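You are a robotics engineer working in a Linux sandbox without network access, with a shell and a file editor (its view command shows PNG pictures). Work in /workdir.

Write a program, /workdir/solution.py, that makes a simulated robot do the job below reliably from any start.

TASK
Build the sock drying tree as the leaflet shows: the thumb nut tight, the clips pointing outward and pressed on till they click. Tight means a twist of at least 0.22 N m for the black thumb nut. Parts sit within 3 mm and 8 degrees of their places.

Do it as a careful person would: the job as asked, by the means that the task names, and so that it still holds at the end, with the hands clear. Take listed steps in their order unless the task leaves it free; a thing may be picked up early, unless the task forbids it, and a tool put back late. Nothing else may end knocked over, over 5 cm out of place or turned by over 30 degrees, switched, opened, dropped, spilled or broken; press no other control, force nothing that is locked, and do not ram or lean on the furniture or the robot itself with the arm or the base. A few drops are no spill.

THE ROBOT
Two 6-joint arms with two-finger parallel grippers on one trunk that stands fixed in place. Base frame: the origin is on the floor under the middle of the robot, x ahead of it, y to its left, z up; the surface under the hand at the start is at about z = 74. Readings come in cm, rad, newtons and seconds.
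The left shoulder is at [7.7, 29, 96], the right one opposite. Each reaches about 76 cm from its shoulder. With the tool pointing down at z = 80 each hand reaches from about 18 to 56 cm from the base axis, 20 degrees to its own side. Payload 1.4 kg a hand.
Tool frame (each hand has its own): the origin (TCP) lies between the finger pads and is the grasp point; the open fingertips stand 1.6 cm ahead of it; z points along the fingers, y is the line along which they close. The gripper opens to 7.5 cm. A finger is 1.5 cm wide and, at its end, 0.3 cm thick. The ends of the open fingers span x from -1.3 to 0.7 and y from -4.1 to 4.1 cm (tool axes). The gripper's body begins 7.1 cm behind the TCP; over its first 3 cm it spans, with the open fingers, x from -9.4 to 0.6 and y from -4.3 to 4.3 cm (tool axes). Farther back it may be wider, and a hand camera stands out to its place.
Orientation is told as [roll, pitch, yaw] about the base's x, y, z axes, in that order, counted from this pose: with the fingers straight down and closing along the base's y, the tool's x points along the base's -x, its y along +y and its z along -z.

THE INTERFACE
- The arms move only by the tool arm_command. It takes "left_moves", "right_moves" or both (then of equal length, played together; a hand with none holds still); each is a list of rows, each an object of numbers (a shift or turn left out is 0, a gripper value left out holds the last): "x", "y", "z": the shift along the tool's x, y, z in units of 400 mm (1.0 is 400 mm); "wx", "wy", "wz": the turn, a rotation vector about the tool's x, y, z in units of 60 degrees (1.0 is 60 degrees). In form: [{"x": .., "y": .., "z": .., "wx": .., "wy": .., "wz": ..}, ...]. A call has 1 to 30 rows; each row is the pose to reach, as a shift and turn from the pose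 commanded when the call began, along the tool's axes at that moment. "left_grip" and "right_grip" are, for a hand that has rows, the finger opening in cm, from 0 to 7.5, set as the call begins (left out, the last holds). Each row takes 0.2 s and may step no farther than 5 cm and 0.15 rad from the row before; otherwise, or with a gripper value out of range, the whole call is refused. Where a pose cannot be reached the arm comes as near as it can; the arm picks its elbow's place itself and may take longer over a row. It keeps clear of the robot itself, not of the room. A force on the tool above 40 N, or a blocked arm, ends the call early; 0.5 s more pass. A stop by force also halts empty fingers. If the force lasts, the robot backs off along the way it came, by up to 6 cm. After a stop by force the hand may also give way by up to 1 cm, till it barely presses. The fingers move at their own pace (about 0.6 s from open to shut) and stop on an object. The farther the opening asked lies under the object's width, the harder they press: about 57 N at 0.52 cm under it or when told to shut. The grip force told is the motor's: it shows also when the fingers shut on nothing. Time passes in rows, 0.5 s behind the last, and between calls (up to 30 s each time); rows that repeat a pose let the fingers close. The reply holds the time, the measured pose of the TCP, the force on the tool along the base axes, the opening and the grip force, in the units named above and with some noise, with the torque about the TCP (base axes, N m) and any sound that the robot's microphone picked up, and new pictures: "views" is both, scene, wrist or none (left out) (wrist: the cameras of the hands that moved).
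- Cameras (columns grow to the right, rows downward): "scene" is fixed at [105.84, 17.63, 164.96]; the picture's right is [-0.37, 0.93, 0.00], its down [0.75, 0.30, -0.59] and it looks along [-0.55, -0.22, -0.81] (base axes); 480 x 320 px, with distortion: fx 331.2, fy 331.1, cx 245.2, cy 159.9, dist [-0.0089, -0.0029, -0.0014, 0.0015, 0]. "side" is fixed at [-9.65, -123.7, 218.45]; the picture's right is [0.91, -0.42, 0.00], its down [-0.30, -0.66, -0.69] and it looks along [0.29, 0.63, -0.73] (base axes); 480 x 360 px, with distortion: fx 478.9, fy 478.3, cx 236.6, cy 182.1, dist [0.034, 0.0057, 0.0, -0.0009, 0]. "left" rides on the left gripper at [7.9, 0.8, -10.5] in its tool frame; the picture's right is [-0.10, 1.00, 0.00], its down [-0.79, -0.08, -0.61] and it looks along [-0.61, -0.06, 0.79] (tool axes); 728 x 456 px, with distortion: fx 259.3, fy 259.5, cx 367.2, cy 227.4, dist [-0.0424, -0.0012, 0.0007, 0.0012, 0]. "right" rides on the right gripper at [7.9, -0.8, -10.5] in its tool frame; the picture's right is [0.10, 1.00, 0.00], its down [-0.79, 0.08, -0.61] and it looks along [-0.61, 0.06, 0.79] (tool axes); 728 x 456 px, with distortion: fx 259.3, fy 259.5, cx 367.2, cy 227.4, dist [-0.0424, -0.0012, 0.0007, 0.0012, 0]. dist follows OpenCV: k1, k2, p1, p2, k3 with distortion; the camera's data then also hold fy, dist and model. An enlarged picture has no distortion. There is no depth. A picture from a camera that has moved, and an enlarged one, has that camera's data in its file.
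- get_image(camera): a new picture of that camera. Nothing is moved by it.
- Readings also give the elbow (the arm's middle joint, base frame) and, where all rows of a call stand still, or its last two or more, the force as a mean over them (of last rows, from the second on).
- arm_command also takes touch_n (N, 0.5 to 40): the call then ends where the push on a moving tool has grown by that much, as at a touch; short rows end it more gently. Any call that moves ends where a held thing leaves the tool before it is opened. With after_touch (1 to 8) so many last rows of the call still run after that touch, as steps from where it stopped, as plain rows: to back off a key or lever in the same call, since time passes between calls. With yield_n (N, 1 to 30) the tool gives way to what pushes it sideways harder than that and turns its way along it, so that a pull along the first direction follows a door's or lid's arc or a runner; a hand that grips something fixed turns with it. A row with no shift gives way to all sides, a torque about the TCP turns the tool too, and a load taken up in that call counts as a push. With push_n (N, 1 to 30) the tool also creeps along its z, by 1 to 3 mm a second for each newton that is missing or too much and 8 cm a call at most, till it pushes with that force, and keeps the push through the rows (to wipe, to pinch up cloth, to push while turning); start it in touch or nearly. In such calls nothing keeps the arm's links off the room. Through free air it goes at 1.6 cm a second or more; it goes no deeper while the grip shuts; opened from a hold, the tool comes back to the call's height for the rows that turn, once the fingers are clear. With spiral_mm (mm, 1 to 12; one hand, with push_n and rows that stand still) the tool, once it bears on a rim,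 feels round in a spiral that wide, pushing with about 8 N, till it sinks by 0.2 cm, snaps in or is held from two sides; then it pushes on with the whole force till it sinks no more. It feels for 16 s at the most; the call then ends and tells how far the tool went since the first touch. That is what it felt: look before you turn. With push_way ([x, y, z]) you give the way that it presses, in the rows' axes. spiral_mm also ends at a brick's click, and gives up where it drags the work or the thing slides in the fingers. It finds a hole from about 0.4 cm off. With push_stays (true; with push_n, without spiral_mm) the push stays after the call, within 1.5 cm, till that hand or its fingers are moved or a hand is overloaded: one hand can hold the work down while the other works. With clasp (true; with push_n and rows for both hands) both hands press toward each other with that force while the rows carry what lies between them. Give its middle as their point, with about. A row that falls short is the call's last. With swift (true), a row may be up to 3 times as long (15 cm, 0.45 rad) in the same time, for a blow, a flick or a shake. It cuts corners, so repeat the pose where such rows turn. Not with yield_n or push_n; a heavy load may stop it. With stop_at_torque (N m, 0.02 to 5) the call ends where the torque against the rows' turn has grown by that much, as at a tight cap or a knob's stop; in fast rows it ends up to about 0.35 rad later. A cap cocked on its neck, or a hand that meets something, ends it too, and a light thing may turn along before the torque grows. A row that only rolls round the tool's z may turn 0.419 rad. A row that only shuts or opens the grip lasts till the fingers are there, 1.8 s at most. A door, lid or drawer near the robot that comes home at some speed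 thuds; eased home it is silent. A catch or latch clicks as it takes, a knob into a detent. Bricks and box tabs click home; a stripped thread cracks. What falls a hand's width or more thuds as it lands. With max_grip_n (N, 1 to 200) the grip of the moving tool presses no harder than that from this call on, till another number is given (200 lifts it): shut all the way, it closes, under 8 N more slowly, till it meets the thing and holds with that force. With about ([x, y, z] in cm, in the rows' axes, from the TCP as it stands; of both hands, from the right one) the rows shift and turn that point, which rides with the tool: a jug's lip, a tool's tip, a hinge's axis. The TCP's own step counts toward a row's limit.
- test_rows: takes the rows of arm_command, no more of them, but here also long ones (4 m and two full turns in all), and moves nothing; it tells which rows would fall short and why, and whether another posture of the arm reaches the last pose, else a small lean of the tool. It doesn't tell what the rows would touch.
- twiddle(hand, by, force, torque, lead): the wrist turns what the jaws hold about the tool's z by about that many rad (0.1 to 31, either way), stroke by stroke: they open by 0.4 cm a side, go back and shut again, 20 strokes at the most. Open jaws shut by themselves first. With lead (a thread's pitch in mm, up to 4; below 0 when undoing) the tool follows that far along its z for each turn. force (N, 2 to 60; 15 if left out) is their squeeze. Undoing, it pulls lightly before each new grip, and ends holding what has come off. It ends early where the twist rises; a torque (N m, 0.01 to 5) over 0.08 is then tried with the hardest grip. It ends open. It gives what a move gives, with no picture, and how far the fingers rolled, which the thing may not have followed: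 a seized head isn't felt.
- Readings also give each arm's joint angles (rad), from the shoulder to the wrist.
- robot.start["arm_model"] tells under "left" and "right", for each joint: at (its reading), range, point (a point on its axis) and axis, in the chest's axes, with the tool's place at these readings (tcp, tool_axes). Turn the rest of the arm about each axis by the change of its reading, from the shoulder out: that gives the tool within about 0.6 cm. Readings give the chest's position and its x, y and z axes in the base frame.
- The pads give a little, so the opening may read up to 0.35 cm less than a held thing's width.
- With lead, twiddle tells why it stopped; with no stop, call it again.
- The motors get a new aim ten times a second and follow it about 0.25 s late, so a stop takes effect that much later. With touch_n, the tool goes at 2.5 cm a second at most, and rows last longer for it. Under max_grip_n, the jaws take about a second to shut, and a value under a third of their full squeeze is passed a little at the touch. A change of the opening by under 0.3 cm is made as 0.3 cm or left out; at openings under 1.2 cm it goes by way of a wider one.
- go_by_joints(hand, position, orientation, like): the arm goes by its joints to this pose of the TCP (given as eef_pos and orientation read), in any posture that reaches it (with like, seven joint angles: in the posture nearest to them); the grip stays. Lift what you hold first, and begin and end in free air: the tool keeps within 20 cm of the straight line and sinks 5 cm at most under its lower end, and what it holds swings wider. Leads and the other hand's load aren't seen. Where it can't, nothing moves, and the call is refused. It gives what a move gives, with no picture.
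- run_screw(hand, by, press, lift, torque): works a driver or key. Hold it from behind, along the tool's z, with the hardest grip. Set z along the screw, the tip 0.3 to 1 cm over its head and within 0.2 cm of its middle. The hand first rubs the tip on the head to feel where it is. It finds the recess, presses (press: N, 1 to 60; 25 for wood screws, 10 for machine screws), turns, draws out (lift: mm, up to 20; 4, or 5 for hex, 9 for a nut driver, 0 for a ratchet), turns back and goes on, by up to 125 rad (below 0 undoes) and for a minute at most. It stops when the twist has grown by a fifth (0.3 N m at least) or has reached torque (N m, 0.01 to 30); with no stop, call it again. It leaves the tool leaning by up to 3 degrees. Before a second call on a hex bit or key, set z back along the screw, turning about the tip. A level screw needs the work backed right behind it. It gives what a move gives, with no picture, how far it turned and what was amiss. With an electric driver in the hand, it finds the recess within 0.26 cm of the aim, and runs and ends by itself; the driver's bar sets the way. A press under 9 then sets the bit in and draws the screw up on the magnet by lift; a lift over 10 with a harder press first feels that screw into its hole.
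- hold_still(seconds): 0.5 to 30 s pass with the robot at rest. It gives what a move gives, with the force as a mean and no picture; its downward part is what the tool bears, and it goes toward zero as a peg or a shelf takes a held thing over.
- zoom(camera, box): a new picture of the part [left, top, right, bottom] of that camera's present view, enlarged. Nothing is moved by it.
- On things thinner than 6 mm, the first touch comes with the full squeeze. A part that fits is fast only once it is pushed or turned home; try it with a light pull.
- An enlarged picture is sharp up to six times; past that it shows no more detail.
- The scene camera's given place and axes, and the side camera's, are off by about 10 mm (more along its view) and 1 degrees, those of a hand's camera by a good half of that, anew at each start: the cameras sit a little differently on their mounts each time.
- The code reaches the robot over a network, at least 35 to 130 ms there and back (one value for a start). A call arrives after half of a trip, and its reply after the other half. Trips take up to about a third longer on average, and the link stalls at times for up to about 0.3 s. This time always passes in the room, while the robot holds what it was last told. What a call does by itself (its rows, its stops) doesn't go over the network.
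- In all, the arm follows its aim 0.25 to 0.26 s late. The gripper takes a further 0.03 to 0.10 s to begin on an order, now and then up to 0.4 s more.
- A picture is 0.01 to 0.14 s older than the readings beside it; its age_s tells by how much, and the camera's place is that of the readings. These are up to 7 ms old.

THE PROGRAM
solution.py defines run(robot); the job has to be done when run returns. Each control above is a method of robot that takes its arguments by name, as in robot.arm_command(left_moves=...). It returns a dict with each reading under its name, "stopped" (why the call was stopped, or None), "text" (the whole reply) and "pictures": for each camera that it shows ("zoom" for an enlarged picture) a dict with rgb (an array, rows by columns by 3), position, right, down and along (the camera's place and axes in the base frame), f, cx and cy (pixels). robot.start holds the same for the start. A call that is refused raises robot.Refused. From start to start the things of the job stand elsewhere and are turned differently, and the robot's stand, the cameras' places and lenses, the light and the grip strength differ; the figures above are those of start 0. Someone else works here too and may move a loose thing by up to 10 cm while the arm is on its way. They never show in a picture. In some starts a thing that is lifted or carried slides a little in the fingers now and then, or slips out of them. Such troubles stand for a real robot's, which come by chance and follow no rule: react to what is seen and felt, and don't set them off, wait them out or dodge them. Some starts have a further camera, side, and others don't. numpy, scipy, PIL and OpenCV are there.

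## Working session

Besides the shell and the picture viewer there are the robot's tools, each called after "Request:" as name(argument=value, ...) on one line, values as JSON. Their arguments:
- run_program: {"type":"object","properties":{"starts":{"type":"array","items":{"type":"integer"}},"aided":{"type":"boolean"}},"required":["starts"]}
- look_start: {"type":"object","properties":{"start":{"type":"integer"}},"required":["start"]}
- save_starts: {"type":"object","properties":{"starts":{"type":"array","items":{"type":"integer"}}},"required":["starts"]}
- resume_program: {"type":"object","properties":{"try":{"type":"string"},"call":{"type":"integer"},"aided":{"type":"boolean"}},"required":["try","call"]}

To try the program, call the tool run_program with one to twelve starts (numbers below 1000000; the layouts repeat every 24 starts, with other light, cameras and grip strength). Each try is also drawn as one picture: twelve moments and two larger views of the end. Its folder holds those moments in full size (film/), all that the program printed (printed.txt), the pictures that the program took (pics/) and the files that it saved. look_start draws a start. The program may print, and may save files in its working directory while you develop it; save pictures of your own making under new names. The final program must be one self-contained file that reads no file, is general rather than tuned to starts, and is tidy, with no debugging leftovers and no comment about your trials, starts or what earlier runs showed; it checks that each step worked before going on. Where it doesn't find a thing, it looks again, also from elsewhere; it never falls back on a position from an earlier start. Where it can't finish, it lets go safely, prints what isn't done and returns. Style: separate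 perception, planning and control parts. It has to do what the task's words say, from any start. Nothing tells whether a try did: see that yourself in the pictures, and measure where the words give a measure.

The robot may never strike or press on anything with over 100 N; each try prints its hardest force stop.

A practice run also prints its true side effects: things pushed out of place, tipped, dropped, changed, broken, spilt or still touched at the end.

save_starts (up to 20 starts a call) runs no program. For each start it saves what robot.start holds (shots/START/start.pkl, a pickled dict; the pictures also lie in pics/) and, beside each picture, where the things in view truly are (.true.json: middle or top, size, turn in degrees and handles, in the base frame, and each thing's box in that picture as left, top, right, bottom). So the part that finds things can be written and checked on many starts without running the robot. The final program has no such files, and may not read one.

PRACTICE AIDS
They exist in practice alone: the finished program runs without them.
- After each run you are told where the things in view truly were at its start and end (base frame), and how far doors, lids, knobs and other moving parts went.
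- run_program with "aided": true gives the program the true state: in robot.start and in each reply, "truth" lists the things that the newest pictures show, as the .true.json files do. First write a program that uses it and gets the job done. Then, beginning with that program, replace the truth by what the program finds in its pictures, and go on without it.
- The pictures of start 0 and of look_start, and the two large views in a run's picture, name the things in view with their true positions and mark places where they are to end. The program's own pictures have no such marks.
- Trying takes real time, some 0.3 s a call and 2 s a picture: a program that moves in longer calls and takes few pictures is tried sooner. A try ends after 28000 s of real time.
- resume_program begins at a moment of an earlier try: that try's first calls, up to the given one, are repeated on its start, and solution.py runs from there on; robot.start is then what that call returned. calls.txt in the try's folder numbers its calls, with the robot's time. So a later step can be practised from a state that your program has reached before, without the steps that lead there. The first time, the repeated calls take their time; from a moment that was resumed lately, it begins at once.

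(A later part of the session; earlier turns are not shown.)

```bash
cd /workdir && cat src/j_job.py | head -420
```

```text
# ======================================================================================
# The job
# ======================================================================================

class Job:
    PARKED = (35, 22, 100, 0, 10)                                                   # bearing, radius, height, yaw, pitch
    SURVEY = ((-25, 20, 98, 30, 0), (-25, 34, 98, 60, 10), (-22, 42, 105, 5, 28), (20, 34, 98, -60, 10),
              (0, 34, 98, 30, 10), (0, 34, 98, 60, 10), (20, 41, 102, 30, 20))
    SITE = np.array([35.6, 3.0, TABLE])                                             # where the hands reach all of the tree
    STAND_LIFT, STAND_PULL = 13.0, 3.5
    NUT_TOUCH, NUT_TORQUE = 0.11, 0.35                                              # N m beyond the arm's own friction
    MOST_TROUBLES, MOST_STEPS = 25, 120

    def __init__(self, robot):
        start = robot.start
        self.world = World({name: inverse(Hand.read_tool(start, name)) @ camera_pose(start["pictures"][name]) for name in SIDES})
        self.hands = [Hand(robot, self.world, name) for name in SIDES]
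        self.eyes, self.planner = Eyes(robot, self.world), Planner(self.world, self.hands)
        self.active = None              # the hand that is not parked
        self.lost_near = None           # where a part has last gone missing
        self.hexagon_known = self.nut_tight = self.troubled = self.tree_lost = False

    # ---- getting about

    @staticmethod
    def station(hand, bearing, radius, height, yaw, pitch):
        """A pose given from the hand's shoulder, with angles in degrees that count outward."""
        position = shoulder(hand.side) * (1, 1, 0) + radius * heading(hand.side * bearing * DEG) + height * UP
        return tool_pose(position, hand.side * (bearing + yaw) * DEG, pitch * DEG)

    def travel(self, hand, tool, opening=None):
        if self.active not in (None, hand):
            self.park(self.active)
        self.active = hand
        if opening is not None and opening > hand.opening:
            hand.opening = opening
        way = self.planner.route(hand, hand.readings_for(tool))
        if way is None and opening is not None and hand.width < opening - 0.5:
            hand.opening = hand.width
            self.travel(hand, tool)
            hand.grip(opening)
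        elif way is None:
            self.planner.setbacks.append((hand.name, tool))
            raise Trouble(f"the {hand.name} hand found no free way")
        else:
            hand.travel(way, opening)

    def park(self, hand):
        self.active = hand
        self.travel(hand, self.station(hand, *self.PARKED))
        self.active = None

    # ---- looking

    def survey(self):
        shots = []
        for hand in self.hands:
            self.park(hand)
        for hand in self.hands:
            mount_known = False
            for station in self.SURVEY:
                self.travel(hand, self.station(hand, *station), OPEN)
                picture = self.eyes.wide_picture(hand)
                shots.append((hand, hand.q, picture))
                self.eyes.gains[hand.name] = colour_gain([shot[2] for shot in shots if shot[0] is hand])
                mount_known = mount_known or self.measure_mount(hand)
                if mount_known:
                    self.eyes.glance(hand, picture, again=3)
            if not mount_known:
                raise Trouble(f"the {hand.name} hand's fingers did not show")
        self.eyes.map_table(shots)
        self.look_round()
        DEV.world(self)  # dev

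    def measure_mount(self, hand):
        """Finds out how the camera sits on the hand, from the fingers at two openings."""
        seen = self.eyes.sight_fingers(hand)
        hand.grip(2.5)
        seen &= self.eyes.sight_fingers(hand)
        hand.grip(OPEN)
        return seen

    def look_at(self, point, count, distances=(6, 9), hands=None):
        """Takes a hand to one lookout on a point after another, and yields it at each."""
        for hand, tool in self.planner.lookouts(point, hands or [self.active or self.hands[0]], distances)[:count]:
            self.travel(hand, tool, OPEN)
            yield hand

    def look_round(self):
        """Looks where a part has gone missing and then over the table, each time from other places, till all are known."""
        if self.lost_near is not None and self.world.missing:
            point, self.lost_near = self.planner.ground_under(self.lost_near), None
            for hand in self.look_at(point, 3, (11, 15), self.hands):
                self.eyes.search(hand)
                if not self.world.missing:
                    return
        for hand, station in itertools.product(sorted(self.hands, key=lambda each: each is not self.active), self.SURVEY):
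            tool = self.station(hand, *(station + self.planner.random.uniform(-1, 1, 5) * (8, 3, 1.5, 15, 5)))
            if self.world.missing and self.planner.has_room(hand, tool):
                self.travel(hand, tool, OPEN)
                self.eyes.search(hand)

    def loose(self, kind):
        if not self.world.loose(kind):
            raise Trouble(f"no {kind.name} is to be seen")
        return self.world.loose(kind)

    def find_tree(self):
        """Looks for the tree round the place where it stood."""
        stand = self.world.mounted(STAND)[0]
        mark = (self.world.mounted(HUB) or [stand])[0]
        for hand in self.look_at(apply(stand.place, POST_TOP * UP), 3, (12, 15)):
            if self.eyes.sight(hand, mark, move=SHOVED, mover=stand):
                self.tree_lost = self.hexagon_known = False
                return
        self.tree_lost = False
        raise Trouble("the tree is not to be seen")

    def measure_hexagon(self):
        """Turns the stand's frame so that it has the flats of the hexagon where the hub has those of its bore."""
        stand, yaws, scores = self.world.mounted(STAND)[0], np.arange(60) * DEG, 0
        for hand in self.look_at(apply(stand.place, (POST_TOP + 2) * UP), 3):
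            if self.eyes.sight(hand, stand, move=NUDGED):
                scores = scores + self.eyes.hex_scores(hand, stand, yaws)
        if np.ptp(scores) == 0:
            raise Trouble("the stand's hexagon did not show")
        DEV.log("hexagon", np.argmax(scores), np.round(scores[::3], 1))  # dev
        stand.place = stand.place @ upright((0, 0, 0), yaws[np.argmax(scores)] - yaw_of(stand.place))
        self.hexagon_known = True

    # ---- handling

    def approach(self, pick):
        """Takes the open hand over a loose thing, for a fresh look at it and at what lies round it."""
        hand, thing, grasp, kind = pick.hand, pick.thing, pick.grasp, pick.thing.kind
        DEV.log("grasp", kind.name, hand.name, thing.middle, "cost", pick.cost, "pitch", 180 - tilt_of(grasp.tool) / DEG, "skew", grasp.skew / DEG)  # dev
        self.travel(hand, shifted(thing.place @ grasp.tool, grasp.rise * UP), grasp.opening)
        top = thing.place[:3, 2].copy()
        self.eyes.glance(hand)
        if thing in self.world.things:
            self.eyes.examine(hand, thing)
        if thing not in self.world.things or thing.place[:3, 2] @ top < 0:
            raise Trouble(f"the {kind.name} is not as it was seen", thing.middle)
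        if not self.planner.still_free(pick):
            raise Trouble(f"the way to the {kind.name} is no longer free")

    def close_on(self, pick):
        hand, thing, grasp, kind = pick.hand, pick.thing, pick.grasp, pick.thing.kind
        goal = thing.place @ grasp.tool
        if apart(hand.tool[:3, 3], goal[:3, 3]) > 0.3 or norm(between(hand.tool, goal)[3:]) > 3 * DEG:
            hand.glide(shifted(goal, grasp.rise * UP))
        hand.glide(shifted(goal, 0.8 * UP))
        hand.settle(goal, (0, 0, PAD), 0.12)
        miss = apply(inverse(goal), hand.tool[:3, 3]) * (1, 0, 1)
        hand.grip(0)
        DEV.log("gripped", hand.width, "of", grasp.width)  # dev
        if not -0.4 < hand.width - grasp.width < 0.3 or hand.width < 0.4 * grasp.width - 0.02:
            hand.grip(min(OPEN, max(grasp.opening, hand.width + self.planner.RELEASE)))
            self.world.doubt(thing, *NUDGED)
            raise Trouble(f"the fingers did not close well on the {kind.name}")
        self.world.things.remove(thing)
        place = shifted(inverse(grasp.closed), -miss)
        hand.held = Held(kind, grasp.width, place, place)

    def take(self, pick):
        self.approach(pick)
        self.close_on(pick)
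        pick.hand.glide(self.planner.way_out(pick.hand, pick.grasp.rise), pace=0.8)
        self.check_load(pick.hand)

    def check_load(self, hand):
        if not self.eyes.sight_held(hand):
            raise Trouble(f"the {hand.held.kind.name} doesn't show in the {hand.name} hand")

    def let_go(self, hand, opening, rise, seat=None):
        """Opens the fingers, draws them out and up, and returns the thing that they leave on a seat or on the table."""
        kind = hand.held.kind
        rest = upright((*apply(hand.load, kind.middle)[:2], TABLE), math.atan2(*hand.load[1::-1, 0])) @ pose((-kind.middle[0], 0, 0))
        thing, hand.held = self.world.add(kind, seat.place, *SETTLED, seat) if seat else self.world.add(kind, rest, *LAID), None
        hand.grip(opening)
        if abs(hand.tool[2, 1]) > 0.3:
            hand.glide(shifted(hand.tool, -3 * hand.tool[:3, 2] * (1, 1, 0)), force=-0.5 * UP)
        hand.glide(self.planner.way_out(hand, rise))
        return thing

    def put_down(self, hand):
        """Lays the held part on the table, if possible where it can be taken for mounting."""
        kind = hand.held.kind
        for _ in range(3):
            grasp, ghost = Grasp.for_laying(hand.held), Thing(kind, hand.load, None)
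            picks = [Pick(hand, ghost, grasp, 0)]
            place = self.planner.resting_place(ghost, picks, self.planner.mountings(kind))[1]
            place = self.planner.resting_place(ghost, picks)[1] if place is None else place
            if place is None:
                break
            DEV.log("put down", kind.name, apply(place, kind.middle), yaw_of(place) / DEG)  # dev
            self.travel(hand, shifted(place @ grasp.tool, grasp.rise * UP))
            self.eyes.glance(hand)
            self.eyes.sight_held(hand)
            goal = place @ Grasp.for_laying(hand.held).tool
            if norm(between(hand.tool, goal)[3:]) < 20 * DEG and distances(apply(place, kind.probes), self.planner.obstacles(hand)).min() > 1.5:
                hand.glide(shifted(goal, 0.8 * UP))
                hand.ease(goal, rows=16, force=-1.0 * UP)
                return self.leave(hand, grasp.opening, grasp.rise)
        raise Trouble(f"there is no room to lay the {kind.name} down")

    def leave(self, hand, opening, rise):
        """Lets go of a thing on the table, and measures how it has come to lie."""
        thing = self.let_go(hand, opening, rise)
        self.eyes.examine(hand, thing)
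        if thing not in self.world.things:
            self.lost_near = thing.middle
            self.look_round()

    def rescue(self, thing):
        """Takes a part that lies askew, hemmed in or at the limit of reach, and lays it in a free place."""
        for hand in self.look_at(thing.middle, 2, (5, 8, 12), self.hands):
            self.eyes.examine(hand, thing)
            if thing not in self.world.things:
                raise Trouble(f"the {thing.kind.name} is not as it was seen", thing.middle)
        pick = self.planner.rescue(thing)
        if pick is None:
            self.planner.setbacks.clear()
            raise Trouble(f"neither hand can take the {thing.kind.name}")
        self.take(pick)
        self.put_down(pick.hand)

    # ---- the stand

    def set_up_stand(self):
        """One step towards having the stand at its site: clears a part out of its way, or slides it there."""
        stand, planner = self.loose(STAND)[0], self.planner
        if planner.site is None:
            site = self.SITE * (1, math.copysign(1, self.loose(NUT)[0].middle[1]), 1)
            planner.site = upright(site + (max(0, 7.5 - self.world.table.from_edge(site)), 0, 0))
        if apart(stand.middle, planner.site[:3, 3]) < 1.2:
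            planner.site, stand.mounted = None, True
            return
        hindering = [thing for thing in self.world.loose() if thing is not stand and planner.in_the_way(thing)]
        picks = [pick for thing in hindering if (pick := planner.staging(thing, planner.mountings(thing.kind)))]
        if picks:
            pick = min(picks, key=lambda each: each.cost)
            self.take(pick)
            self.put_down(pick.hand)
        else:
            self.slide_stand(stand)

    def slide_stand(self, stand):
        """The stand is too heavy to lift, so the hand takes most of its weight and slides it."""
        pick, goal = self.planner.drag(stand)
        if pick is None:
            self.planner.setbacks.clear()
            raise Trouble("neither hand can slide the stand")
        hand, known = pick.hand, self.world.loose()
        self.approach(pick)
        if any(self.planner.in_the_path(thing) for thing in self.world.loose() if thing not in known):
            raise Trouble("a part has come into the stand's path")
        self.close_on(pick)
        start, end = hand.tool, goal @ pick.grasp.tool
        hand.glide(start, force=self.STAND_LIFT / 2 * UP)
        for attempt in range(4):
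            way = (goal[:3, 3] - hand.load[:3, 3]) * (1, 1, 0)
            DEV.log("slide", hand.load[:3, 3], "tilt", tilt_of(hand.load) / DEG, "way", way, hand.force)  # dev
            if norm(way) < 0.5:
                break
            end = shifted(end, way * (attempt > 0))
            hand.glide(end, pace=0.6, start=start, force=self.STAND_LIFT * UP + self.STAND_PULL * way / norm(way))
            start = end
        level = upright((*hand.load[:2, 3], TABLE), yaw_of(hand.load)) @ pick.grasp.tool
        hand.glide(level, start=level, force=self.STAND_LIFT / 2 * UP)
        hand.glide(level, start=level, learn=0)
        self.leave(hand, OPEN, pick.grasp.rise)

    # ---- mounting

    def advance(self, kind):
        """Mounts a part of this kind, or else lays one where it can be taken for that."""
        if kind is HUB and not self.hexagon_known:
            self.measure_hexagon()
        things, mountings = self.loose(kind), self.planner.mountings(kind)
        pick = self.planner.direct(things, mountings)
        if pick:
            self.take(pick)
            return self.mount(pick.hand)
        picks = [pick for thing in things if (pick := self.planner.staging(thing, mountings))]
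        if not picks:
            return self.rescue(things[self.planner.random.integers(len(things))])
        pick = min(picks, key=lambda each: each.cost)
        self.take(pick)
        self.put_down(pick.hand)

    @staticmethod
    def over(hand, seat, height):
        """The tool pose that holds the part so high over its seat."""
        return shifted(seat.place, height * seat.place[:3, 2]) @ inverse(hand.held.place)

    def sight_mounted(self, hand, thing, move=None):
        """Measures a part of the tree. All but the stand have play, and may have been shifted in it by a touch."""
        if thing.seat:
            self.world.reseat(thing)
        return self.eyes.sight(hand, thing, move=move, mover=self.world.mounted(STAND)[0])

    def sight_tree(self, hand, anchor):
        """Measures the tree afresh: the hub, which shows best, and then what the next part goes on."""
        self.world.doubt(self.world.mounted(STAND)[0], *DRIFTED)
        if anchor.kind in (ARM, CLAMP):
            self.sight_mounted(hand, self.world.mounted(HUB)[0], NUDGED)
        if not self.sight_mounted(hand, anchor, NUDGED):
            self.tree_lost = True
            raise Trouble(f"the {anchor.kind.name} is not where it was seen")

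    def height_over(self, hand, seat):
        """Measures the held part and what it goes on; returns how high it is over its seat."""
        seen = self.sight_mounted(hand, seat.anchor)
        self.check_load(hand)
        DEV.log("offset", seat.miss(hand.load)[:3], seat.miss(hand.load)[3:] / DEG, seen)  # dev
        return seat.miss(hand.load)[2]

    def mount(self, hand):
        kind, world, planner = hand.held.kind, self.world, self.planner
        seat, strain = planner.best_seat(hand, world.free_seats(kind), Grasp.of(hand.held), planner.tree_obstacles(hand, kind))
        if seat is None:
            raise Trouble(f"the {kind.name} can't be mounted as it is held")
        DEV.log("mount", kind.name, hand.name, seat.place[:3, 3], yaw_of(seat.place) / DEG, "strain", strain)  # dev
        self.travel(hand, planner.viewpoint(hand, self.eyes, self.over(hand, seat, seat.gates[0] + 2), seat.anchor))
        self.sight_tree(hand, seat.anchor)
        self.check_load(hand)
        self.travel(hand, self.over(hand, seat, seat.gates[0] + 1.2))
        for gate in seat.gates:
            (self.hook_on if kind is HUB and gate == seat.gates[-1] else self.pass_gate)(hand, seat, gate)
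        self.lower_home(hand, seat)
        if kind is CLIP:
            self.press_till_click(hand, seat)
        self.confirm(hand, self.let_go(hand, hand.held.width + planner.RELEASE, 3.5, seat))
        planner.setbacks.clear()

    def line_up(self, hand, seat, gate, aside):
        """Brings the bore just over what it has to find, and returns the tool pose for that."""
        hand.glide(self.over(hand, seat, gate + 0.8), pace=0.4)
        foot = hand.held.place[:3, 3]
        for _ in range(3):
            hand.settle(shifted(self.over(hand, seat, gate + 0.5), aside), foot, 0.1)
            self.height_over(hand, seat)
            if apart(hand.load[:3, 3] - aside, apply(seat.place, gate * UP)) < 0.25:
                break
        return shifted(self.over(hand, seat, gate + 0.5), aside)

    def pass_gate(self, hand, seat, gate):
        aside = np.zeros(3)
        for attempt in range(8):
            start = self.line_up(hand, seat, gate, aside)
            hand.ease(shifted(start, -1.4 * UP), start, force=-1.0 * UP)
            excess = self.height_over(hand, seat) - gate
            if excess < -0.45:
                return
            ray = hand.load[:3, 3] - self.eyes.lens(hand).eye
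            aside = ray * (1, 1, 0) * np.clip(excess, -0.25, 0.25) / ray[2] + 0.1 * (attempt > 1) * heading(2.4 * attempt)
            DEV.log("stuck", gate, excess, aside)  # dev
        raise Trouble(f"the {hand.held.kind.name} doesn't go on")

    def hook_on(self, hand, seat, gate):
        """The hub's bore is a close fit. Tilted, its low corner reaches past the hexagon and is drawn against it."""
        for turn, twist in zip((0, 120, 240, 180, 300, 60, 0, 120, 240, 180), (0, 0, 0, 0, 3, -3, -3, 3, 6, -6)):
            foot = hand.held.place[:3, 3]
            level = turned_about(self.over(hand, seat, gate), foot, twist * DEG * UP)
            way = heading(math.atan2(level[1, 0], level[0, 0]) + turn * DEG)
            tilted = turned_about(level, foot, 4.5 * DEG * np.cross(UP, way))
            over, down, across = (shifted(tilted, shift) for shift in (0.5 * way + 0.5 * UP, 0.5 * way, -0.9 * way))
            hand.glide(shifted(level, 0.6 * UP), pace=0.4, learn=0)
            hand.ease(over, rows=16, learn=0)
            hand.ease(down, over, rows=12, force=-1.5 * UP)
            hand.ease(across, down, force=-2.0 * UP)
            hand.ease(shifted(level, -0.2 * way - 0.7 * UP), across, force=-1.5 * UP)
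            if self.height_over(hand, seat) < gate - 0.4:
                return
            DEV.log("stuck", gate, turn, twist)  # dev
        self.hexagon_known = False
        raise Trouble("the hub doesn't go on")

    def lower_home(self, hand, seat):
        """Takes a part that is past all gates down to its seat, and turns it straight there."""
        kind = hand.held.kind
        rest = THREAD if kind is NUT else 0
        if seat.miss(hand.load)[2] > 1.5:
            hand.glide(self.over(hand, seat, 0.8), pace=0.3, learn=0)
        for force, skew in ((1.5, 1.5), (3.0, 2.0), (3.0, 3.0), (5.0, 5.0)):
            hand.ease(self.over(hand, seat, rest), force=-force * UP)
            if self.height_over(hand, seat) < rest + 0.25 and (not kind.slender or abs(seat.miss(hand.load)[5]) < skew * DEG):
                return
        raise Trouble(f"the {kind.name} doesn't go all the way down")

    def press_till_click(self, hand, seat):
        home, hand.heard = self.over(hand, seat, 0), ""
        for force in range(6, 33, 2):
            hand.follow([hand.readings_for(home)] * 2, force=-force * UP)
            DEV.log("press", force, hand.force, hand.tool[:3, 3] - home[:3, 3], hand.heard)  # dev
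            if "snap" in hand.heard or "click" in hand.heard:
                break
        for share in (0.5, 0.1):
            hand.follow([hand.readings_for(home)] * 2, force=-share * force * UP)
        if not ("snap" in hand.heard or "click" in hand.heard):
            raise Trouble("the clip did not click")

    def confirm(self, hand, thing):
        """Checks, from other sides too if need be, that a part that has just been let go of is on its seat."""
        seat, seen = thing.seat, False
        for _ in itertools.chain([hand], self.look_at(apply(seat.place, thing.kind.middle), 2)):
            self.sight_mounted(hand, seat.anchor)
            self.world.doubt(thing, *SETTLED)
            seen = self.eyes.sight(hand, thing, move=COCKED) or seen
            DEV.log("confirm", thing.kind.name, seen, seat.miss(thing.place)[:3] * 10, seat.miss(thing.place)[3:] / DEG)  # dev
            if seen and thing.sits:
                return
        if not seen:
            self.world.things.remove(thing)
        elif thing.kind is not CLIP:
            thing.mounted, thing.seat = False, None
        raise Trouble(f"the {thing.kind.name} doesn't sit right", thing.middle)

    # ---- the nut
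```

```bash
cd /workdir && sed -n 420,549p src/j_job.py
```

```text
    # ---- the nut

    def tighten(self):
        """Screws the nut down, stroke by stroke, till it takes the torque."""
        nut, idle = self.world.mounted(NUT)[0], []
        hand, grasp, sweep = self.planner.stroke(nut)
        DEV.log("stroke", hand.name, sweep)  # dev
        if sweep < 0.5:
            raise Trouble("neither hand can turn the nut")
        self.travel(hand, shifted(upright(nut.place[:3, 3]) @ grasp.tool, grasp.rise * UP), grasp.opening)
        axis = self.sight_nut(hand, nut)
        hand.glide(shifted(axis @ grasp.tool, 0.8 * UP))
        for _ in range(math.ceil(1.6 * THREAD / PITCH * 2 * math.pi / sweep)):
            hand.settle(axis @ grasp.tool, (0, 0, PAD), 0.15)
            hand.grip(0)
            if abs(hand.width - grasp.width) > 0.45:
                raise Trouble("the fingers did not close well on the nut")
            turned, tight = self.turn_nut(hand, axis, sweep, idle)
            hand.grip(grasp.opening)
            hand.swing(axis, grasp.tool, -turned, 0, learn=0)
            axis = self.sight_nut(hand, nut)
            if tight and nut.seat.miss(nut.place)[2] > 0.3:
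                raise Trouble("the nut binds before it is down")
            if tight:
                self.nut_tight = True
                return hand.glide(shifted(hand.tool, grasp.rise * UP))
        raise Trouble("the nut doesn't get tight")

    def sight_nut(self, hand, nut):
        self.world.doubt(nut, (0.05, 0.05, 0.1), np.zeros(3))
        self.eyes.sight(hand, nut, move=NUDGED)
        DEV.log("nut", nut.seat.miss(nut.place)[:3])  # dev
        return upright(nut.place[:3, 3])

    def turn_nut(self, hand, axis, sweep, idle):
        """One stroke; returns its angle and whether the nut is tight. `idle` gathers angles and twists of free running."""
        hold, turned, twists = inverse(axis) @ hand.tool, 0.0, [0.0]
        while turned < sweep - 0.05:
            bears = twists[-1] > self.NUT_TOUCH
            step = min(0.06 if bears or not turned else 0.26, sweep - turned)
            hand.swing(axis, hold, -turned, -turned - step, force=-(6.0 if bears else 1.5) * UP)
            turned += step
            twists.append(hand.torque[2] - np.median([twist for angle, twist in idle if abs(angle - turned) < 0.4] or [0.06]))
            DEV.log("turn", turned, hand.torque[2], twists[-1])  # dev
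            if twists[-1] < self.NUT_TOUCH:
                idle.append((turned, hand.torque[2]))
            elif np.mean(twists[-2:]) > self.NUT_TORQUE:
                return turned, True
        return turned, False

    # ---- the whole

    def recover(self):
        """Gets the working hand clear and empty."""
        hand = self.active or self.hands[0]
        if hand.held and hand.held.kind is STAND:
            self.leave(hand, OPEN, 1.0)
        elif not hand.held and hand.opening < hand.width - 0.1:
            hand.grip(min(OPEN, hand.width + self.planner.RELEASE))
        hand.glide(self.planner.way_out(hand), learn=0)
        if not all(each.aim_known for each in self.hands):
            for each in self.hands:
                each.reset_aim()
        if hand.held:
            self.put_down(hand)
        self.look_round()
        self.troubled = False

    def next_step(self):
        if self.troubled:
            return self.recover
        if self.world.table is None:
            return self.survey
        if self.tree_lost:
            return self.find_tree
        if askew := [thing for thing in self.world.things if thing.askew]:
            return partial(self.rescue, max(askew, key=lambda thing: thing.middle[2]))
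        if not self.world.mounted(STAND):
            return self.set_up_stand
        if self.world.mounted(NUT) and not self.nut_tight:
            return self.tighten
        return next((partial(self.advance, kind) for kind in MOUNTS if len(self.world.mounted(kind)) < kind.count), None)

    def build(self):
        troubles = 0
        for _ in range(self.MOST_STEPS):
            step = self.next_step()
            if step is None or troubles >= self.MOST_TROUBLES:
                break
            DEV.checkpoint(self)  # dev
            try:
                step()
            except Trouble as trouble:
                print(f"Trying again: {trouble}.")
                DEV.trouble(self, trouble)  # dev
                troubles, self.troubled, self.lost_near = troubles + 1, True, trouble.lost_near
                self.planner.setbacks += [(self.active.name, self.active.tool)] if self.active else []
        self.withdraw()
        DEV.world(self)  # dev
        print("\n".join(self.faults()) or "The sock drying tree is built.")

    def withdraw(self):
        """Leaves both hands empty and clear, as far as that can be done."""
        for hand in sorted(self.hands, key=lambda each: each is not self.active):
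            for action in (self.unload, self.park):
                try:
                    action(hand)
                except Trouble as trouble:
                    print(f"While withdrawing: {trouble}.")

    def unload(self, hand):
        """Lets go of a part on whatever is under it."""
        if hand.held:
            hand.glide(shifted(hand.tool, -self.planner.depth_below(hand) * UP), learn=0)
            self.let_go(hand, min(OPEN, hand.width + 1.5), 3.5)

    def faults(self):
        counts = {kind: sum(thing.seat is None or thing.sits for thing in self.world.mounted(kind)) for kind in KINDS}
        found = [f"Not done: {kind.name}, {count} of {kind.count} in place." for kind, count in counts.items() if count < kind.count]
        return found + ["Not done: the thumb nut is not tight."] * (not self.nut_tight)


def run(robot):
    robot = DEV.begin(robot)  # dev
    job = Job(robot)
    DEV.restore(job)  # dev
    with DEV.guard():  # dev
        job.build()  # dev
    return  # dev
    job.build()
```

```bash
cd /workdir && cat src/h_plan.py
```

```text
# ======================================================================================
# Planning: grasps, places to put things down, and ways that keep clear
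# ======================================================================================

@dataclass(eq=False)
class Grasp:
    tool: np.ndarray        # in the part's frame
    width: float
    opening: float
    cost: float
    exact: bool = True      # fit for mounting the part, not only for carrying it
    rise: float = 3.5       # length of the straight way down to it
    skew: float = 0.0       # how far the closing fingers turn the part
    margin: float = 0.3     # room that the hand needs

    @classmethod
    def of(cls, held):
        return cls(inverse(held.place), held.width, held.width + 1.5, 0, margin=-0.15)

    @classmethod
    def for_laying(cls, held):
        """Sets a held part down as nearly upright as the hand can above the table; given in the frame of its resting place."""
        kind, balls, found = held.kind, hand_balls(held.width, 1), []
        leans = itertools.product(range(-40, 51, 5), (0, -20, 20, -40, 40, -58, 58))
        for tool in [inverse(held.place)] + [tool_pose((0, 0, 0), 0, pitch * DEG, roll * DEG) for pitch, roll in leans]:
            part = tool @ held.place
            middle, lowest = apply(part, kind.middle), apply(part, np.vstack(kind.shape.corners))[:, 2].min()
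            floor = min(lowest, (apply(tool, balls[:, :3])[:, 2] - balls[:, 3]).min() - 0.1)
            rest = upright((*middle[:2], floor), math.atan2(*part[1::-1, 0])) @ pose((-kind.middle[0], 0, 0))
            found.append(cls(inverse(rest) @ tool, held.width, min(OPEN, held.width + 1.5 - 0.8 * abs(tool[2, 1])),
                             tilt_of(part) / DEG + 30 * (middle[2] - floor - kind.middle[2]), margin=-0.15))
        return min(found, key=lambda grasp: grasp.cost)

    @cached_property
    def closed(self):
        """The tool in the part's frame once the fingers have turned it."""
        return turned_about(self.tool, (0, 0, PAD), -self.skew * UP)


@dataclass
class Pick:
    hand: "Hand"
    thing: Thing
    grasp: Grasp
    cost: float


def pinch(at, lowest, yaw, pitch, roll=0.0):
    """The tool pose with the pads at a point seen from above and the fingertips at a height."""
    tool = tool_pose((0, 0, 0), yaw, pitch, roll)
    tips = apply(tool, [(x, 0, FINGER_TIP) for x in (-FINGER_FRONT, FINGER_FRONT)])
    pad = apply(tool, (0, 0, PAD))
    return shifted(tool, (at[0] - pad[0], at[1] - pad[1], lowest - tips[:, 2].min()))


@lru_cache
def grasps_of(kind):
    pitches, yaws, flips = np.arange(-45, 51, 5), np.arange(0, 360, 15) * DEG, (0, math.pi)

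    def effort(pitch):
        return ((pitch - 3) / 18) ** 2

    if kind.slender:
        spots, ends, lowest, width = ((3.7, 4.7), (1.6, 6.6), 0.35, 1.16) if kind is ARM else ((1.15,), (1.15, 3.2), 0.25, 1.25)
        found = [Grasp(pinch((x, 0), lowest, flip, pitch * DEG), width, 3.0, effort(pitch) + flip / 4 + 0.1 * k)
                 for k, x in enumerate(spots) for flip in flips for pitch in pitches if -10 <= pitch <= 30]
        return found + [Grasp(pinch((x, 0), 0.25 if abs(skew) < 50 else 0.45, flip + skew * DEG, pitch * DEG), width, 3 + (skew / 32.5) ** 2,
                              effort(pitch) + abs(skew) / 8 + 6 * (abs(skew) > 60) + abs(x - kind.middle[0]) / 2, False, skew=skew * DEG)
                        for x in (kind.middle[0], *ends) for skew in (-68, -55, -40, -20, 0, 20, 40, 55, 68) for flip in flips for pitch in pitches]
    if kind is HUB:
        yaws = yaws[2::4]       # on the flats of its sleeve
    lowest, width, steepest, rise = {STAND: (10.3, 1.57, -1, 9.0), DRIP: (1.2, 2.98, -1, 4.0), HUB: (2.25, 1.8, 25, 4.0),
                                     CLAMP: (0.72, 3.0, 25, 3.5), NUT: (0.55, 3.35, 0, 3.5)}[kind]
    found = [Grasp(pinch((0, 0), lowest, yaw, pitch * DEG), width, width + 2.2, effort(pitch), 0 <= pitch <= steepest, rise)
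             for yaw in yaws for pitch in pitches]
    if kind is DRIP:
        found += [Grasp(upright((0, 0, 0), yaw) @ pinch((0, sign * 5.87), 0.6, 0, pitch * DEG), 0.27, 2.4, 2 * effort(pitch))
                  for yaw in yaws for sign in (1, -1) for pitch in pitches if -5 <= pitch <= 20]
    return found


@lru_cache
def toppled_grasps(kind):
    """Grasps on a part that lies on its side or back. Those from which it can be laid down more upright cost less."""
    if kind.slender:
        middle = np.array([kind.middle[0], 0, kind.height / 2])
        return [Grasp(pose(middle, (roll * DEG, 0, 0)) @ pinch((share * kind.length, 0), 0, flip, pitch * DEG), 1.25, 3.0,
                      abs(pitch) / 5 + 3 * abs(share), False)
                for roll in (90, 180, 270) for share in (-0.2, 0, 0.2) for flip in (0, math.pi) for pitch in range(-30, 41, 10)]
    height, width = {NUT: (1.2, 3.35), CLAMP: (0.2, 5.6)}.get(kind, (0, 0))
    return [Grasp(tool_pose(height * UP, yaw * DEG, pitch * DEG) @ pose((0, 0, -PAD)), width, min(OPEN, width + 2.2), abs(pitch) / 5, False)
            for yaw in range(0, 360, 15) for pitch in range(-175, 181, 5) if width]


class Planner:
    TRAVEL_MARGIN, RELEASE = 2.0, 0.8
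    CANOPY = {STAND: 1.0, DRIP: 1.0, HUB: 1.0, ARM: 11.8, CLAMP: 11.8, NUT: 11.8, CLIP: 16.0}  # tree's radius at that step

    def __init__(self, world, hands):
        self.world, self.hands = world, hands
        self.site = None        # the stand's place to be, while it is not yet there
        self.setbacks = []      # hands and tool poses at which a step has failed since the last part was mounted
        self.random = np.random.default_rng(0)

    def obstacles(self, hand, without=()):
        blocks = BODY + [block(pose((14, -42 * hand.side, 0)), 89, 140, 0, 22, 17)]
        if self.world.table is None:
            return blocks + [block(pose((60, 0, 0)), 0, TABLE + STUD_TOP, 0, 40, 90), block(pose((80, 0, 0)), 0, 106, 0, 20, 90)]
        return blocks + leaflet_blocks(self.world.table.leaflet) + self.world.blocks(without)

    def future_tree(self, kind):
        if self.site is None:
            return []
        return STAND.blocks(self.site) + [block(self.site, POST_TOP, POST_TOP + 2.5, self.CANOPY[kind])]

    def corridor(self):
        """The strip of table over which the stand will slide."""
        if self.site is None:
            return []
        start, end = self.world.loose(STAND)[0].place[:3, 3], self.site[:3, 3]
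        return [block(upright((start + end) / 2, math.atan2(*(end - start)[1::-1])), 0, 5, 8.0, apart(start, end) / 2)]

    @staticmethod
    def clearance(tools, balls, blocks):
        """For each tool pose, the least room between the balls and the blocks or the table."""
        centres = balls[:, :3] @ tools[:, :3, :3].swapaxes(1, 2) + tools[:, None, :3, 3]
        room = np.minimum(distances(centres, blocks).min(-1), centres[..., 2] - TABLE + 0.15)
        return (room - balls[:, 3]).min(-1)

    @staticmethod
    def balls(hand, opening, held=None):
        balls = hand_balls(round(opening, 1), hand.side)
        return np.vstack([balls, np.c_[apply(held.place, held.kind.probes), np.zeros(len(held.kind.probes))]]) if held else balls

    def strain(self, hand, tools, reserve=0.08):
        """Grows as the postures for these poses come near the arm's limits; infinite beyond them."""
        q = posture(tools, hand.side) - self.world.errors[hand.name][:6]
        room = np.minimum(q - JOINT_LOW, JOINT_HIGH - q)
        cost = (np.maximum(0.4 - room, 0) ** 2).sum(-1) * 20 + 0.2 * q[..., 5] ** 2
        return np.where((room > reserve).all(-1), cost, np.inf)

    def _line_strain(self, hand, tools, rise):
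        """The strain on the way up from each of the poses. Poses like those of setbacks count for more, or are barred."""
        failed = sum((np.linalg.norm(tools[..., :2, 3] - tool[:2, 3], axis=-1) < 2.5) & ((tools * tool)[..., :3, :3].sum((-1, -2)) > 2.93)
                     for name, tool in self.setbacks if name == hand.name)
        strain = np.maximum(self.strain(hand, tools), self.strain(hand, shifted(tools, np.multiply.outer(rise, UP))))
        return strain + np.where(failed < 2, 1.5 * failed, np.inf)

    def _line_room(self, hand, tool, rise, opening, blocks):
        tools = np.array([shifted(tool, height * UP) for height in np.linspace(0, rise, 2 + int(rise / 1.5))])
        return self.clearance(tools, self.balls(hand, opening), blocks).min()

    def still_free(self, pick):
        hand, grasp, tool = pick.hand, pick.grasp, pick.thing.place @ pick.grasp.tool
        room = self._line_room(hand, tool, grasp.rise, grasp.opening, self.obstacles(hand, [pick.thing]))
        return self.strain(hand, tool, 0.03) < np.inf and room > grasp.margin - 0.3

    def has_room(self, hand, tool):
        """Whether the open hand can go to this pose."""
        return self.strain(hand, tool) < np.inf and self._line_room(hand, tool, 0, OPEN, self.obstacles(hand)) > self.TRAVEL_MARGIN

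    def picks(self, hand, kind, place, grasps, blocks):
        """The strain of each of the grasps that can be had on a part at a place."""
        strains = self._line_strain(hand, place @ np.array([grasp.tool for grasp in grasps]), [grasp.rise for grasp in grasps])
        return {grasp: strain for grasp, strain in zip(grasps, strains)
                if strain < np.inf and self._line_room(hand, place @ grasp.tool, grasp.rise, grasp.opening, blocks) > grasp.margin}

    def best_seat(self, hand, seats, grasp, blocks):
        """The least straining seat, with that strain, that a part held in this way can be put on."""
        rise = seats[0].gates[0] + 1.0
        strains = self._line_strain(hand, np.array([seat.place for seat in seats]) @ grasp.tool, rise)
        for k in np.argsort(strains)[:6]:
            if strains[k] < np.inf and self._line_room(hand, seats[k].place @ grasp.tool, rise, grasp.width + self.RELEASE, blocks) > grasp.margin:
                return seats[k], strains[k]
        return None, np.inf

    def tree_obstacles(self, hand, kind):
        """What the hand has to keep clear of while it mounts a part."""
        return self.obstacles(hand, self.world.mounted({CLIP: ARM, NUT: CLAMP}.get(kind)))

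    def mountings(self, kind):
        """For each hand, the grasps with which it can mount the part, each with the strain of that."""
        grasps, found = [grasp for grasp in grasps_of(kind) if grasp.exact], {}
        seats = self.world.free_seats(kind)
        for hand in self.hands:
            blocks = self.tree_obstacles(hand, kind)
            strains = {grasp: self.best_seat(hand, seats, grasp, blocks)[1] if seats else 0.0 for grasp in grasps}
            found[hand] = {grasp: strain for grasp, strain in strains.items() if strain < np.inf}
        return found

    def direct(self, things, mountings):
        """The best way to take one of the things straight to a seat."""
        found = [Pick(hand, thing, grasp, strain + 2 * options[grasp] + 2 * grasp.cost)
                 for hand, options in mountings.items() if options for thing in things
                 for grasp, strain in self.picks(hand, thing.kind, thing.place, list(options), self.obstacles(hand, [thing])).items()]
        return min(found, key=lambda pick: pick.cost, default=None)

    def rescue(self, thing):
        """The least bad way to take a part that lies askew or hemmed in; the fingers may brush its neighbours."""
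        grasps, found = grasps_of(thing.kind) if tilt_of(thing.place) < 45 * DEG else toppled_grasps(thing.kind), []
        for hand, grasp in itertools.product(self.hands, grasps):
            tool = thing.place @ grasp.tool
            if tool[2, 2] < -0.55 and (strain := self._line_strain(hand, tool, grasp.rise)) < np.inf:
                found.append(Pick(hand, thing, grasp, strain + grasp.cost + 5 * abs(tool[2, 1]) + 5 * (1 + tool[2, 2])))
        blocks, best = {hand: self.obstacles(hand, [thing]) for hand in self.hands}, None
        for pick, narrower in itertools.product(found, (0, 0.8)):
            hand, grasp = pick.hand, replace(pick.grasp, opening=pick.grasp.opening - narrower * (not pick.grasp.skew))
            room = min(grasp.margin, self._line_room(hand, thing.place @ grasp.tool, grasp.rise, grasp.opening, blocks[hand]))
            cost = pick.cost + 3 * narrower - 15 * room
            if room > -0.7 and (best is None or cost < best.cost):
                best = Pick(hand, thing, replace(grasp, margin=room), cost)
        return best

    def in_the_path(self, thing):
        return thing.kind is not STAND and distances(apply(thing.place, thing.kind.probes), self.corridor()).min() < 1.5

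    def in_the_way(self, thing):
        """Whether a part lies in the stand's path, or out of reach once the tree stands."""
        if self.in_the_path(thing):
            return True
        gone = [thing] + self.world.loose(STAND)
        for hand in self.hands:
            picks = self.picks(hand, thing.kind, thing.place, grasps_of(thing.kind), self.obstacles(hand, gone) + self.future_tree(thing.kind))
            if sum(strain + grasp.cost < 5 for grasp, strain in picks.items()) >= 3:
                return False
        return apart(thing.middle, self.site[:3, 3]) < 32

    def free_places(self, kind, without):
        """Places on the table with room for a part."""
        yaws = np.arange(0, 360, 20) * DEG
        spots = np.array([(x, y, TABLE) for x in np.arange(24, 62, 3.0) for y in np.arange(-66, 67, 3.0)])
        turns = np.array([upright((0, 0, 0), yaw) @ pose((-kind.middle[0], 0, 0)) for yaw in yaws])
        places = shifted(np.tile(turns, (len(spots), 1, 1)), np.repeat(spots, len(turns), 0))
        outline = kind.probes[ConvexHull(kind.probes[:, :2]).vertices]
        points = np.vstack([outline, kind.middle]) @ places[:, :3, :3].swapaxes(1, 2) + places[:, None, :3, 3]
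        room = distances(points, self.obstacles(self.hands[0], without) + self.corridor()).min((1, 2))
        room = np.minimum(room, self.world.table.from_edge(points).min(1) - 0.5)
        return places[room > 2.8], room[room > 2.8]

    def staging(self, thing, mountings):
        """The best way to take a part so as to lay it down where it can be taken for mounting."""
        picks = []
        for hand in self.hands:
            strains = self.picks(hand, thing.kind, thing.place, grasps_of(thing.kind), self.obstacles(hand, [thing]))
            picks += sorted((Pick(hand, thing, grasp, strain + grasp.cost) for grasp, strain in strains.items()), key=lambda pick: pick.cost)[:12]
        return self.resting_place(thing, picks, mountings)[0]

    def resting_place(self, thing, picks, mountings=None):
        """The best of the picks for laying the part down, and the place for that: one that serves the mountings."""
        kind, ways = thing.kind, []
        places, room = self.free_places(kind, [thing])
        blocks = {hand: self.obstacles(hand, [thing]) for hand in self.hands}
        onward = np.maximum(5 - room, 0) * 0.5 + (self._onward_costs(kind, places, mountings) if mountings else 0)
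        onward += np.linalg.norm(places[:, :2, 3] - thing.place[:2, 3], axis=1) / 25
        for pick in picks:
            costs = pick.cost + self._line_strain(pick.hand, places @ pick.grasp.closed, pick.grasp.rise) + onward
            ways += [(costs[k], pick, k) for k in np.argsort(costs)[:400] if costs[k] < np.inf]

        @lru_cache(maxsize=None)
        def serves(k):
            return not mountings or any(self.picks(hand, kind, places[k], list(options), blocks[hand] + self.future_tree(kind))
                                        for hand, options in mountings.items() if options)

        for cost, pick, k in sorted(ways, key=lambda way: way[0]):
            hand, grasp = pick.hand, pick.grasp
            if self._line_room(hand, places[k] @ grasp.closed, grasp.rise, grasp.opening, blocks[hand]) > grasp.margin and serves(k):
                return Pick(hand, thing, grasp, cost), places[k]
        return None, None

    def _onward_costs(self, kind, places, mountings):
        costs = np.full(len(places), np.inf)
        for hand, options in mountings.items():
            for grasp in sorted(options, key=lambda each: each.cost + options[each])[:40]:
                costs = np.minimum(costs, self.strain(hand, places @ grasp.tool) + grasp.cost + options[grasp])
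        tree = self.world.mounted(STAND)[0].place if self.site is None else self.site
        middles = places[:, :3, :3] @ kind.middle + places[:, :3, 3]
        return costs + np.maximum(self.CANOPY[kind] + 13 - np.linalg.norm(middles[:, :2] - tree[:2, 3], axis=1), 0)

    def drag(self, stand):
        """How to take the stand by its post, and the place as near to its site as that hand can slide it."""
        way = self.site[:3, 3] - stand.place[:3, 3]
        for share in (1, 0.75, 0.5, 0.3):
            goals = np.array([shifted(stand.place @ upright((0, 0, 0), yaw * DEG), share * way) for yaw in range(-40, 41, 10)])
            found = []
            for hand in self.hands:
                blocks = self.obstacles(hand, [stand])
                for grasp, strain in self.picks(hand, STAND, stand.place, grasps_of(STAND), self.obstacles(hand)).items():
                    costs = strain + 0.3 * grasp.cost + self._line_strain(hand, goals @ grasp.tool, grasp.rise) + np.abs(np.linspace(-1, 1, 9))
                    if costs.min() < np.inf and self._line_room(hand, goals[costs.argmin()] @ grasp.tool, grasp.rise, grasp.opening, blocks) > 0:
                        found.append((Pick(hand, stand, grasp, costs.min()), goals[costs.argmin()]))
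            if found:
                return min(found, key=lambda each: each[0].cost)
        return None, None

    def lookouts(self, point, hands, distances):
        """Hands and tool poses, the best first and all from different sides, that show a point between the open fingers."""
        found = []
        for hand in hands:
            bearing = math.atan2(*(point - shoulder(hand.side))[1::-1])
            tools = np.array([tool_pose(point, bearing + yaw * DEG, pitch * DEG) @ pose((0, 0, -distance))
                              for yaw in range(-90, 91, 15) for pitch in (0, 10, 20, 30, 45) for distance in distances])
            costs = self.strain(hand, tools) + np.linalg.norm(tools[:, :3, 3] - point, axis=1) / 10 + 3 * (1 + tools[:, 2, 2])
            costs[self.clearance(tools, self.balls(hand, OPEN), self.obstacles(hand)) < self.TRAVEL_MARGIN] = np.inf
            found += [(cost, hand, tool) for cost, tool in zip(costs, tools) if cost < np.inf]
        chosen = []
        for _, hand, tool in sorted(found, key=lambda each: each[0]):
            if all(tool[:3, 1] @ other[:3, 1] < math.cos(25 * DEG) for _, other in chosen):
                chosen.append((hand, tool))
        return chosen

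    def ground_under(self, point):
        """Where something that falls from this point would land first: in the tree or on the table."""
        hubs = [hub for hub in self.world.mounted(HUB) if apart(hub.middle, point) < 10 and point[2] > hub.middle[2] - 2]
        return np.array([*point[:2], hubs[0].middle[2] + 2 if hubs else TABLE])

    def stroke(self, nut):
        """The hand that can turn the nut farthest in one go, its grasp at the start of that, and the angle."""
        grasps, axis, found = [grasp for grasp in grasps_of(NUT) if grasp.exact], upright(nut.place[:3, 3]), []
        angles = np.arange(0, 230, 10) * DEG
        turned = np.array([axis @ upright((0, 0, 0), -angle) for angle in angles])
        for hand in self.hands:
            blocks = self.obstacles(hand, [nut, nut.seat.anchor])
            for grasp in self.picks(hand, NUT, axis, grasps, blocks):
                tools = turned @ grasp.tool
                free = (self.strain(hand, tools) < 3) & (self.clearance(tools, self.balls(hand, grasp.opening), blocks) > 0.3)
                found.append((hand, grasp, angles[max(np.cumprod(free).sum() - 1, 0)]))
        return max(found, key=lambda each: each[2], default=(None, None, 0))

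    def way_out(self, hand, least=0.0):
        """The pose straight above the tool at which the hand and its load are clear, as far as the arm reaches."""
        heights = np.arange(0, 20, 0.5)
        tools = shifted(np.tile(hand.tool, (len(heights), 1, 1)), heights[:, None] * UP)
        count = 1 + np.cumprod(self.strain(hand, tools[1:], 0.0) < np.inf).sum()
        room = self.clearance(tools, self.balls(hand, hand.width, hand.held), self.obstacles(hand))
        return tools[(np.minimum(room, 1.5) + 2 * np.minimum(heights, least) - 0.01 * heights)[:count].argmax()]

    def depth_below(self, hand):
        """How far the hand can sink before it or its load meets something."""
        depths = np.arange(0, 30, 0.25)
        tools = shifted(np.tile(hand.tool, (len(depths), 1, 1)), -depths[:, None] * UP)
        free = self.clearance(tools, self.balls(hand, hand.width, hand.held), self.obstacles(hand)) > 0.2
        return depths[np.argmin(free & np.isfinite(posture(tools, hand.side)).all(1))]

    def viewpoint(self, hand, eyes, entry, anchor):
        """A tool pose near the entry from which the anchor shows well past the hand and its load."""
        tools = np.array([shifted(entry, entry[:3, :2] @ (back, aside) * (1, 1, 0) + up * UP) for back in (-3, 0, 3, 6)
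                          for aside in (-13, -8, -4, 0, 4, 8, 13) for up in (0.5, 3)])
        usable = (self.strain(hand, tools) < np.inf) & (self.clearance(tools, self.balls(hand, hand.width, hand.held), self.obstacles(hand)) > 1.0)
        points = apply(anchor.place, anchor.kind.probes)

        def worth(tool):
            lens = eyes.lens(hand, tool)
            shown = lens.shows(lens.pixels(points)) & lens.unhidden(points, eyes.blockers(hand, anchor, tool))
            return shown.mean() - 0.03 * norm(tool[:3, 3] - entry[:3, 3])

        return max(tools[usable], key=worth, default=entry)

    def route(self, hand, goal):
        """Postures from where the hand is to the goal posture, with as much room to spare as can be had."""
        return next((way for share in (1, 0.6, 0.35) if (way := self._route(hand, goal, share * self.TRAVEL_MARGIN))), None)

    def _route(self, hand, goal, margin):
        balls, blocks = self.balls(hand, max(hand.width, hand.opening), hand.held), np.array(self.obstacles(hand))
        errors = self.world.joint_errors(hand.name, hand.q)
        ends = np.array([hand.q, goal])
        end_tools = forward(ends + errors, hand.side)
        end_room = self.clearance(end_tools, balls, blocks)

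        def free(postures):
            tools = forward(postures + errors, hand.side)
            gone = np.linalg.norm(tools[:, None, :3, 3] - end_tools[:, :3, 3], axis=-1)
            return self.clearance(tools, balls, blocks) > np.minimum(margin, (end_room + 0.1 * margin * gone - 0.15).min(1))

        def open_between(a, b):
            return free(np.linspace(a, b, 3 + int(np.abs(b - a) @ (45, 45, 30, 25, 20, 12) / 1.5))).all()

        if open_between(*ends):
            return list(ends)
        lifted = posture(np.array([shifted(tool, h * UP) for tool in end_tools for h in (2, 5, 9, 14, 19)]), hand.side) - errors
        for scatter, count in ((0.2, 120), (0.35, 200), (0.5, 300)):
            noise = self.random.normal(0, scatter, (count, 6)) * (0.8, 1, 1, 0.6, 0.2, 0.8) - (0, 0.6 * scatter, 0, 0, 0, 0)
            noise[:, 3] -= noise[:, 1] + noise[:, 2]
            nodes = np.vstack([lifted, ends[0] + self.random.uniform(-0.1, 1.1, (count, 1)) * (ends[1] - ends[0]) + noise])
            nodes = nodes[((nodes > JOINT_LOW + 0.06) & (nodes < JOINT_HIGH - 0.06)).all(1)]
            nodes = np.vstack([ends, nodes[free(nodes)]])
            way = self._shortest(nodes, forward(nodes, hand.side), open_between)
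            if way:
                return way
        return None

    @staticmethod
    def _shortest(nodes, tools, open_between):
        """From the first node to the second; a link is only checked once the shortest way runs over it."""
        marks = np.c_[tools[:, :3, 3], 12 * tools[:, :3, 2], 6 * tools[:, :3, 0]]
        lengths, checked = np.linalg.norm(marks[:, None] - marks, axis=-1) + 1, set()
        for _ in range(500):
            before = dijkstra(lengths, indices=0, return_predecessors=True)[1]
            way = [1]
            while way[-1] > 0:
                way.append(before[way[-1]])
            if way[-1] < 0:
                return None
            for a, b in zip(way, way[1:]):
                if (a, b) not in checked and not open_between(nodes[a], nodes[b]):
                    lengths[a, b] = lengths[b, a] = np.inf
                    break
                checked.add((a, b))
            else:
                return list(nodes[way[::-1]])
        return None
```

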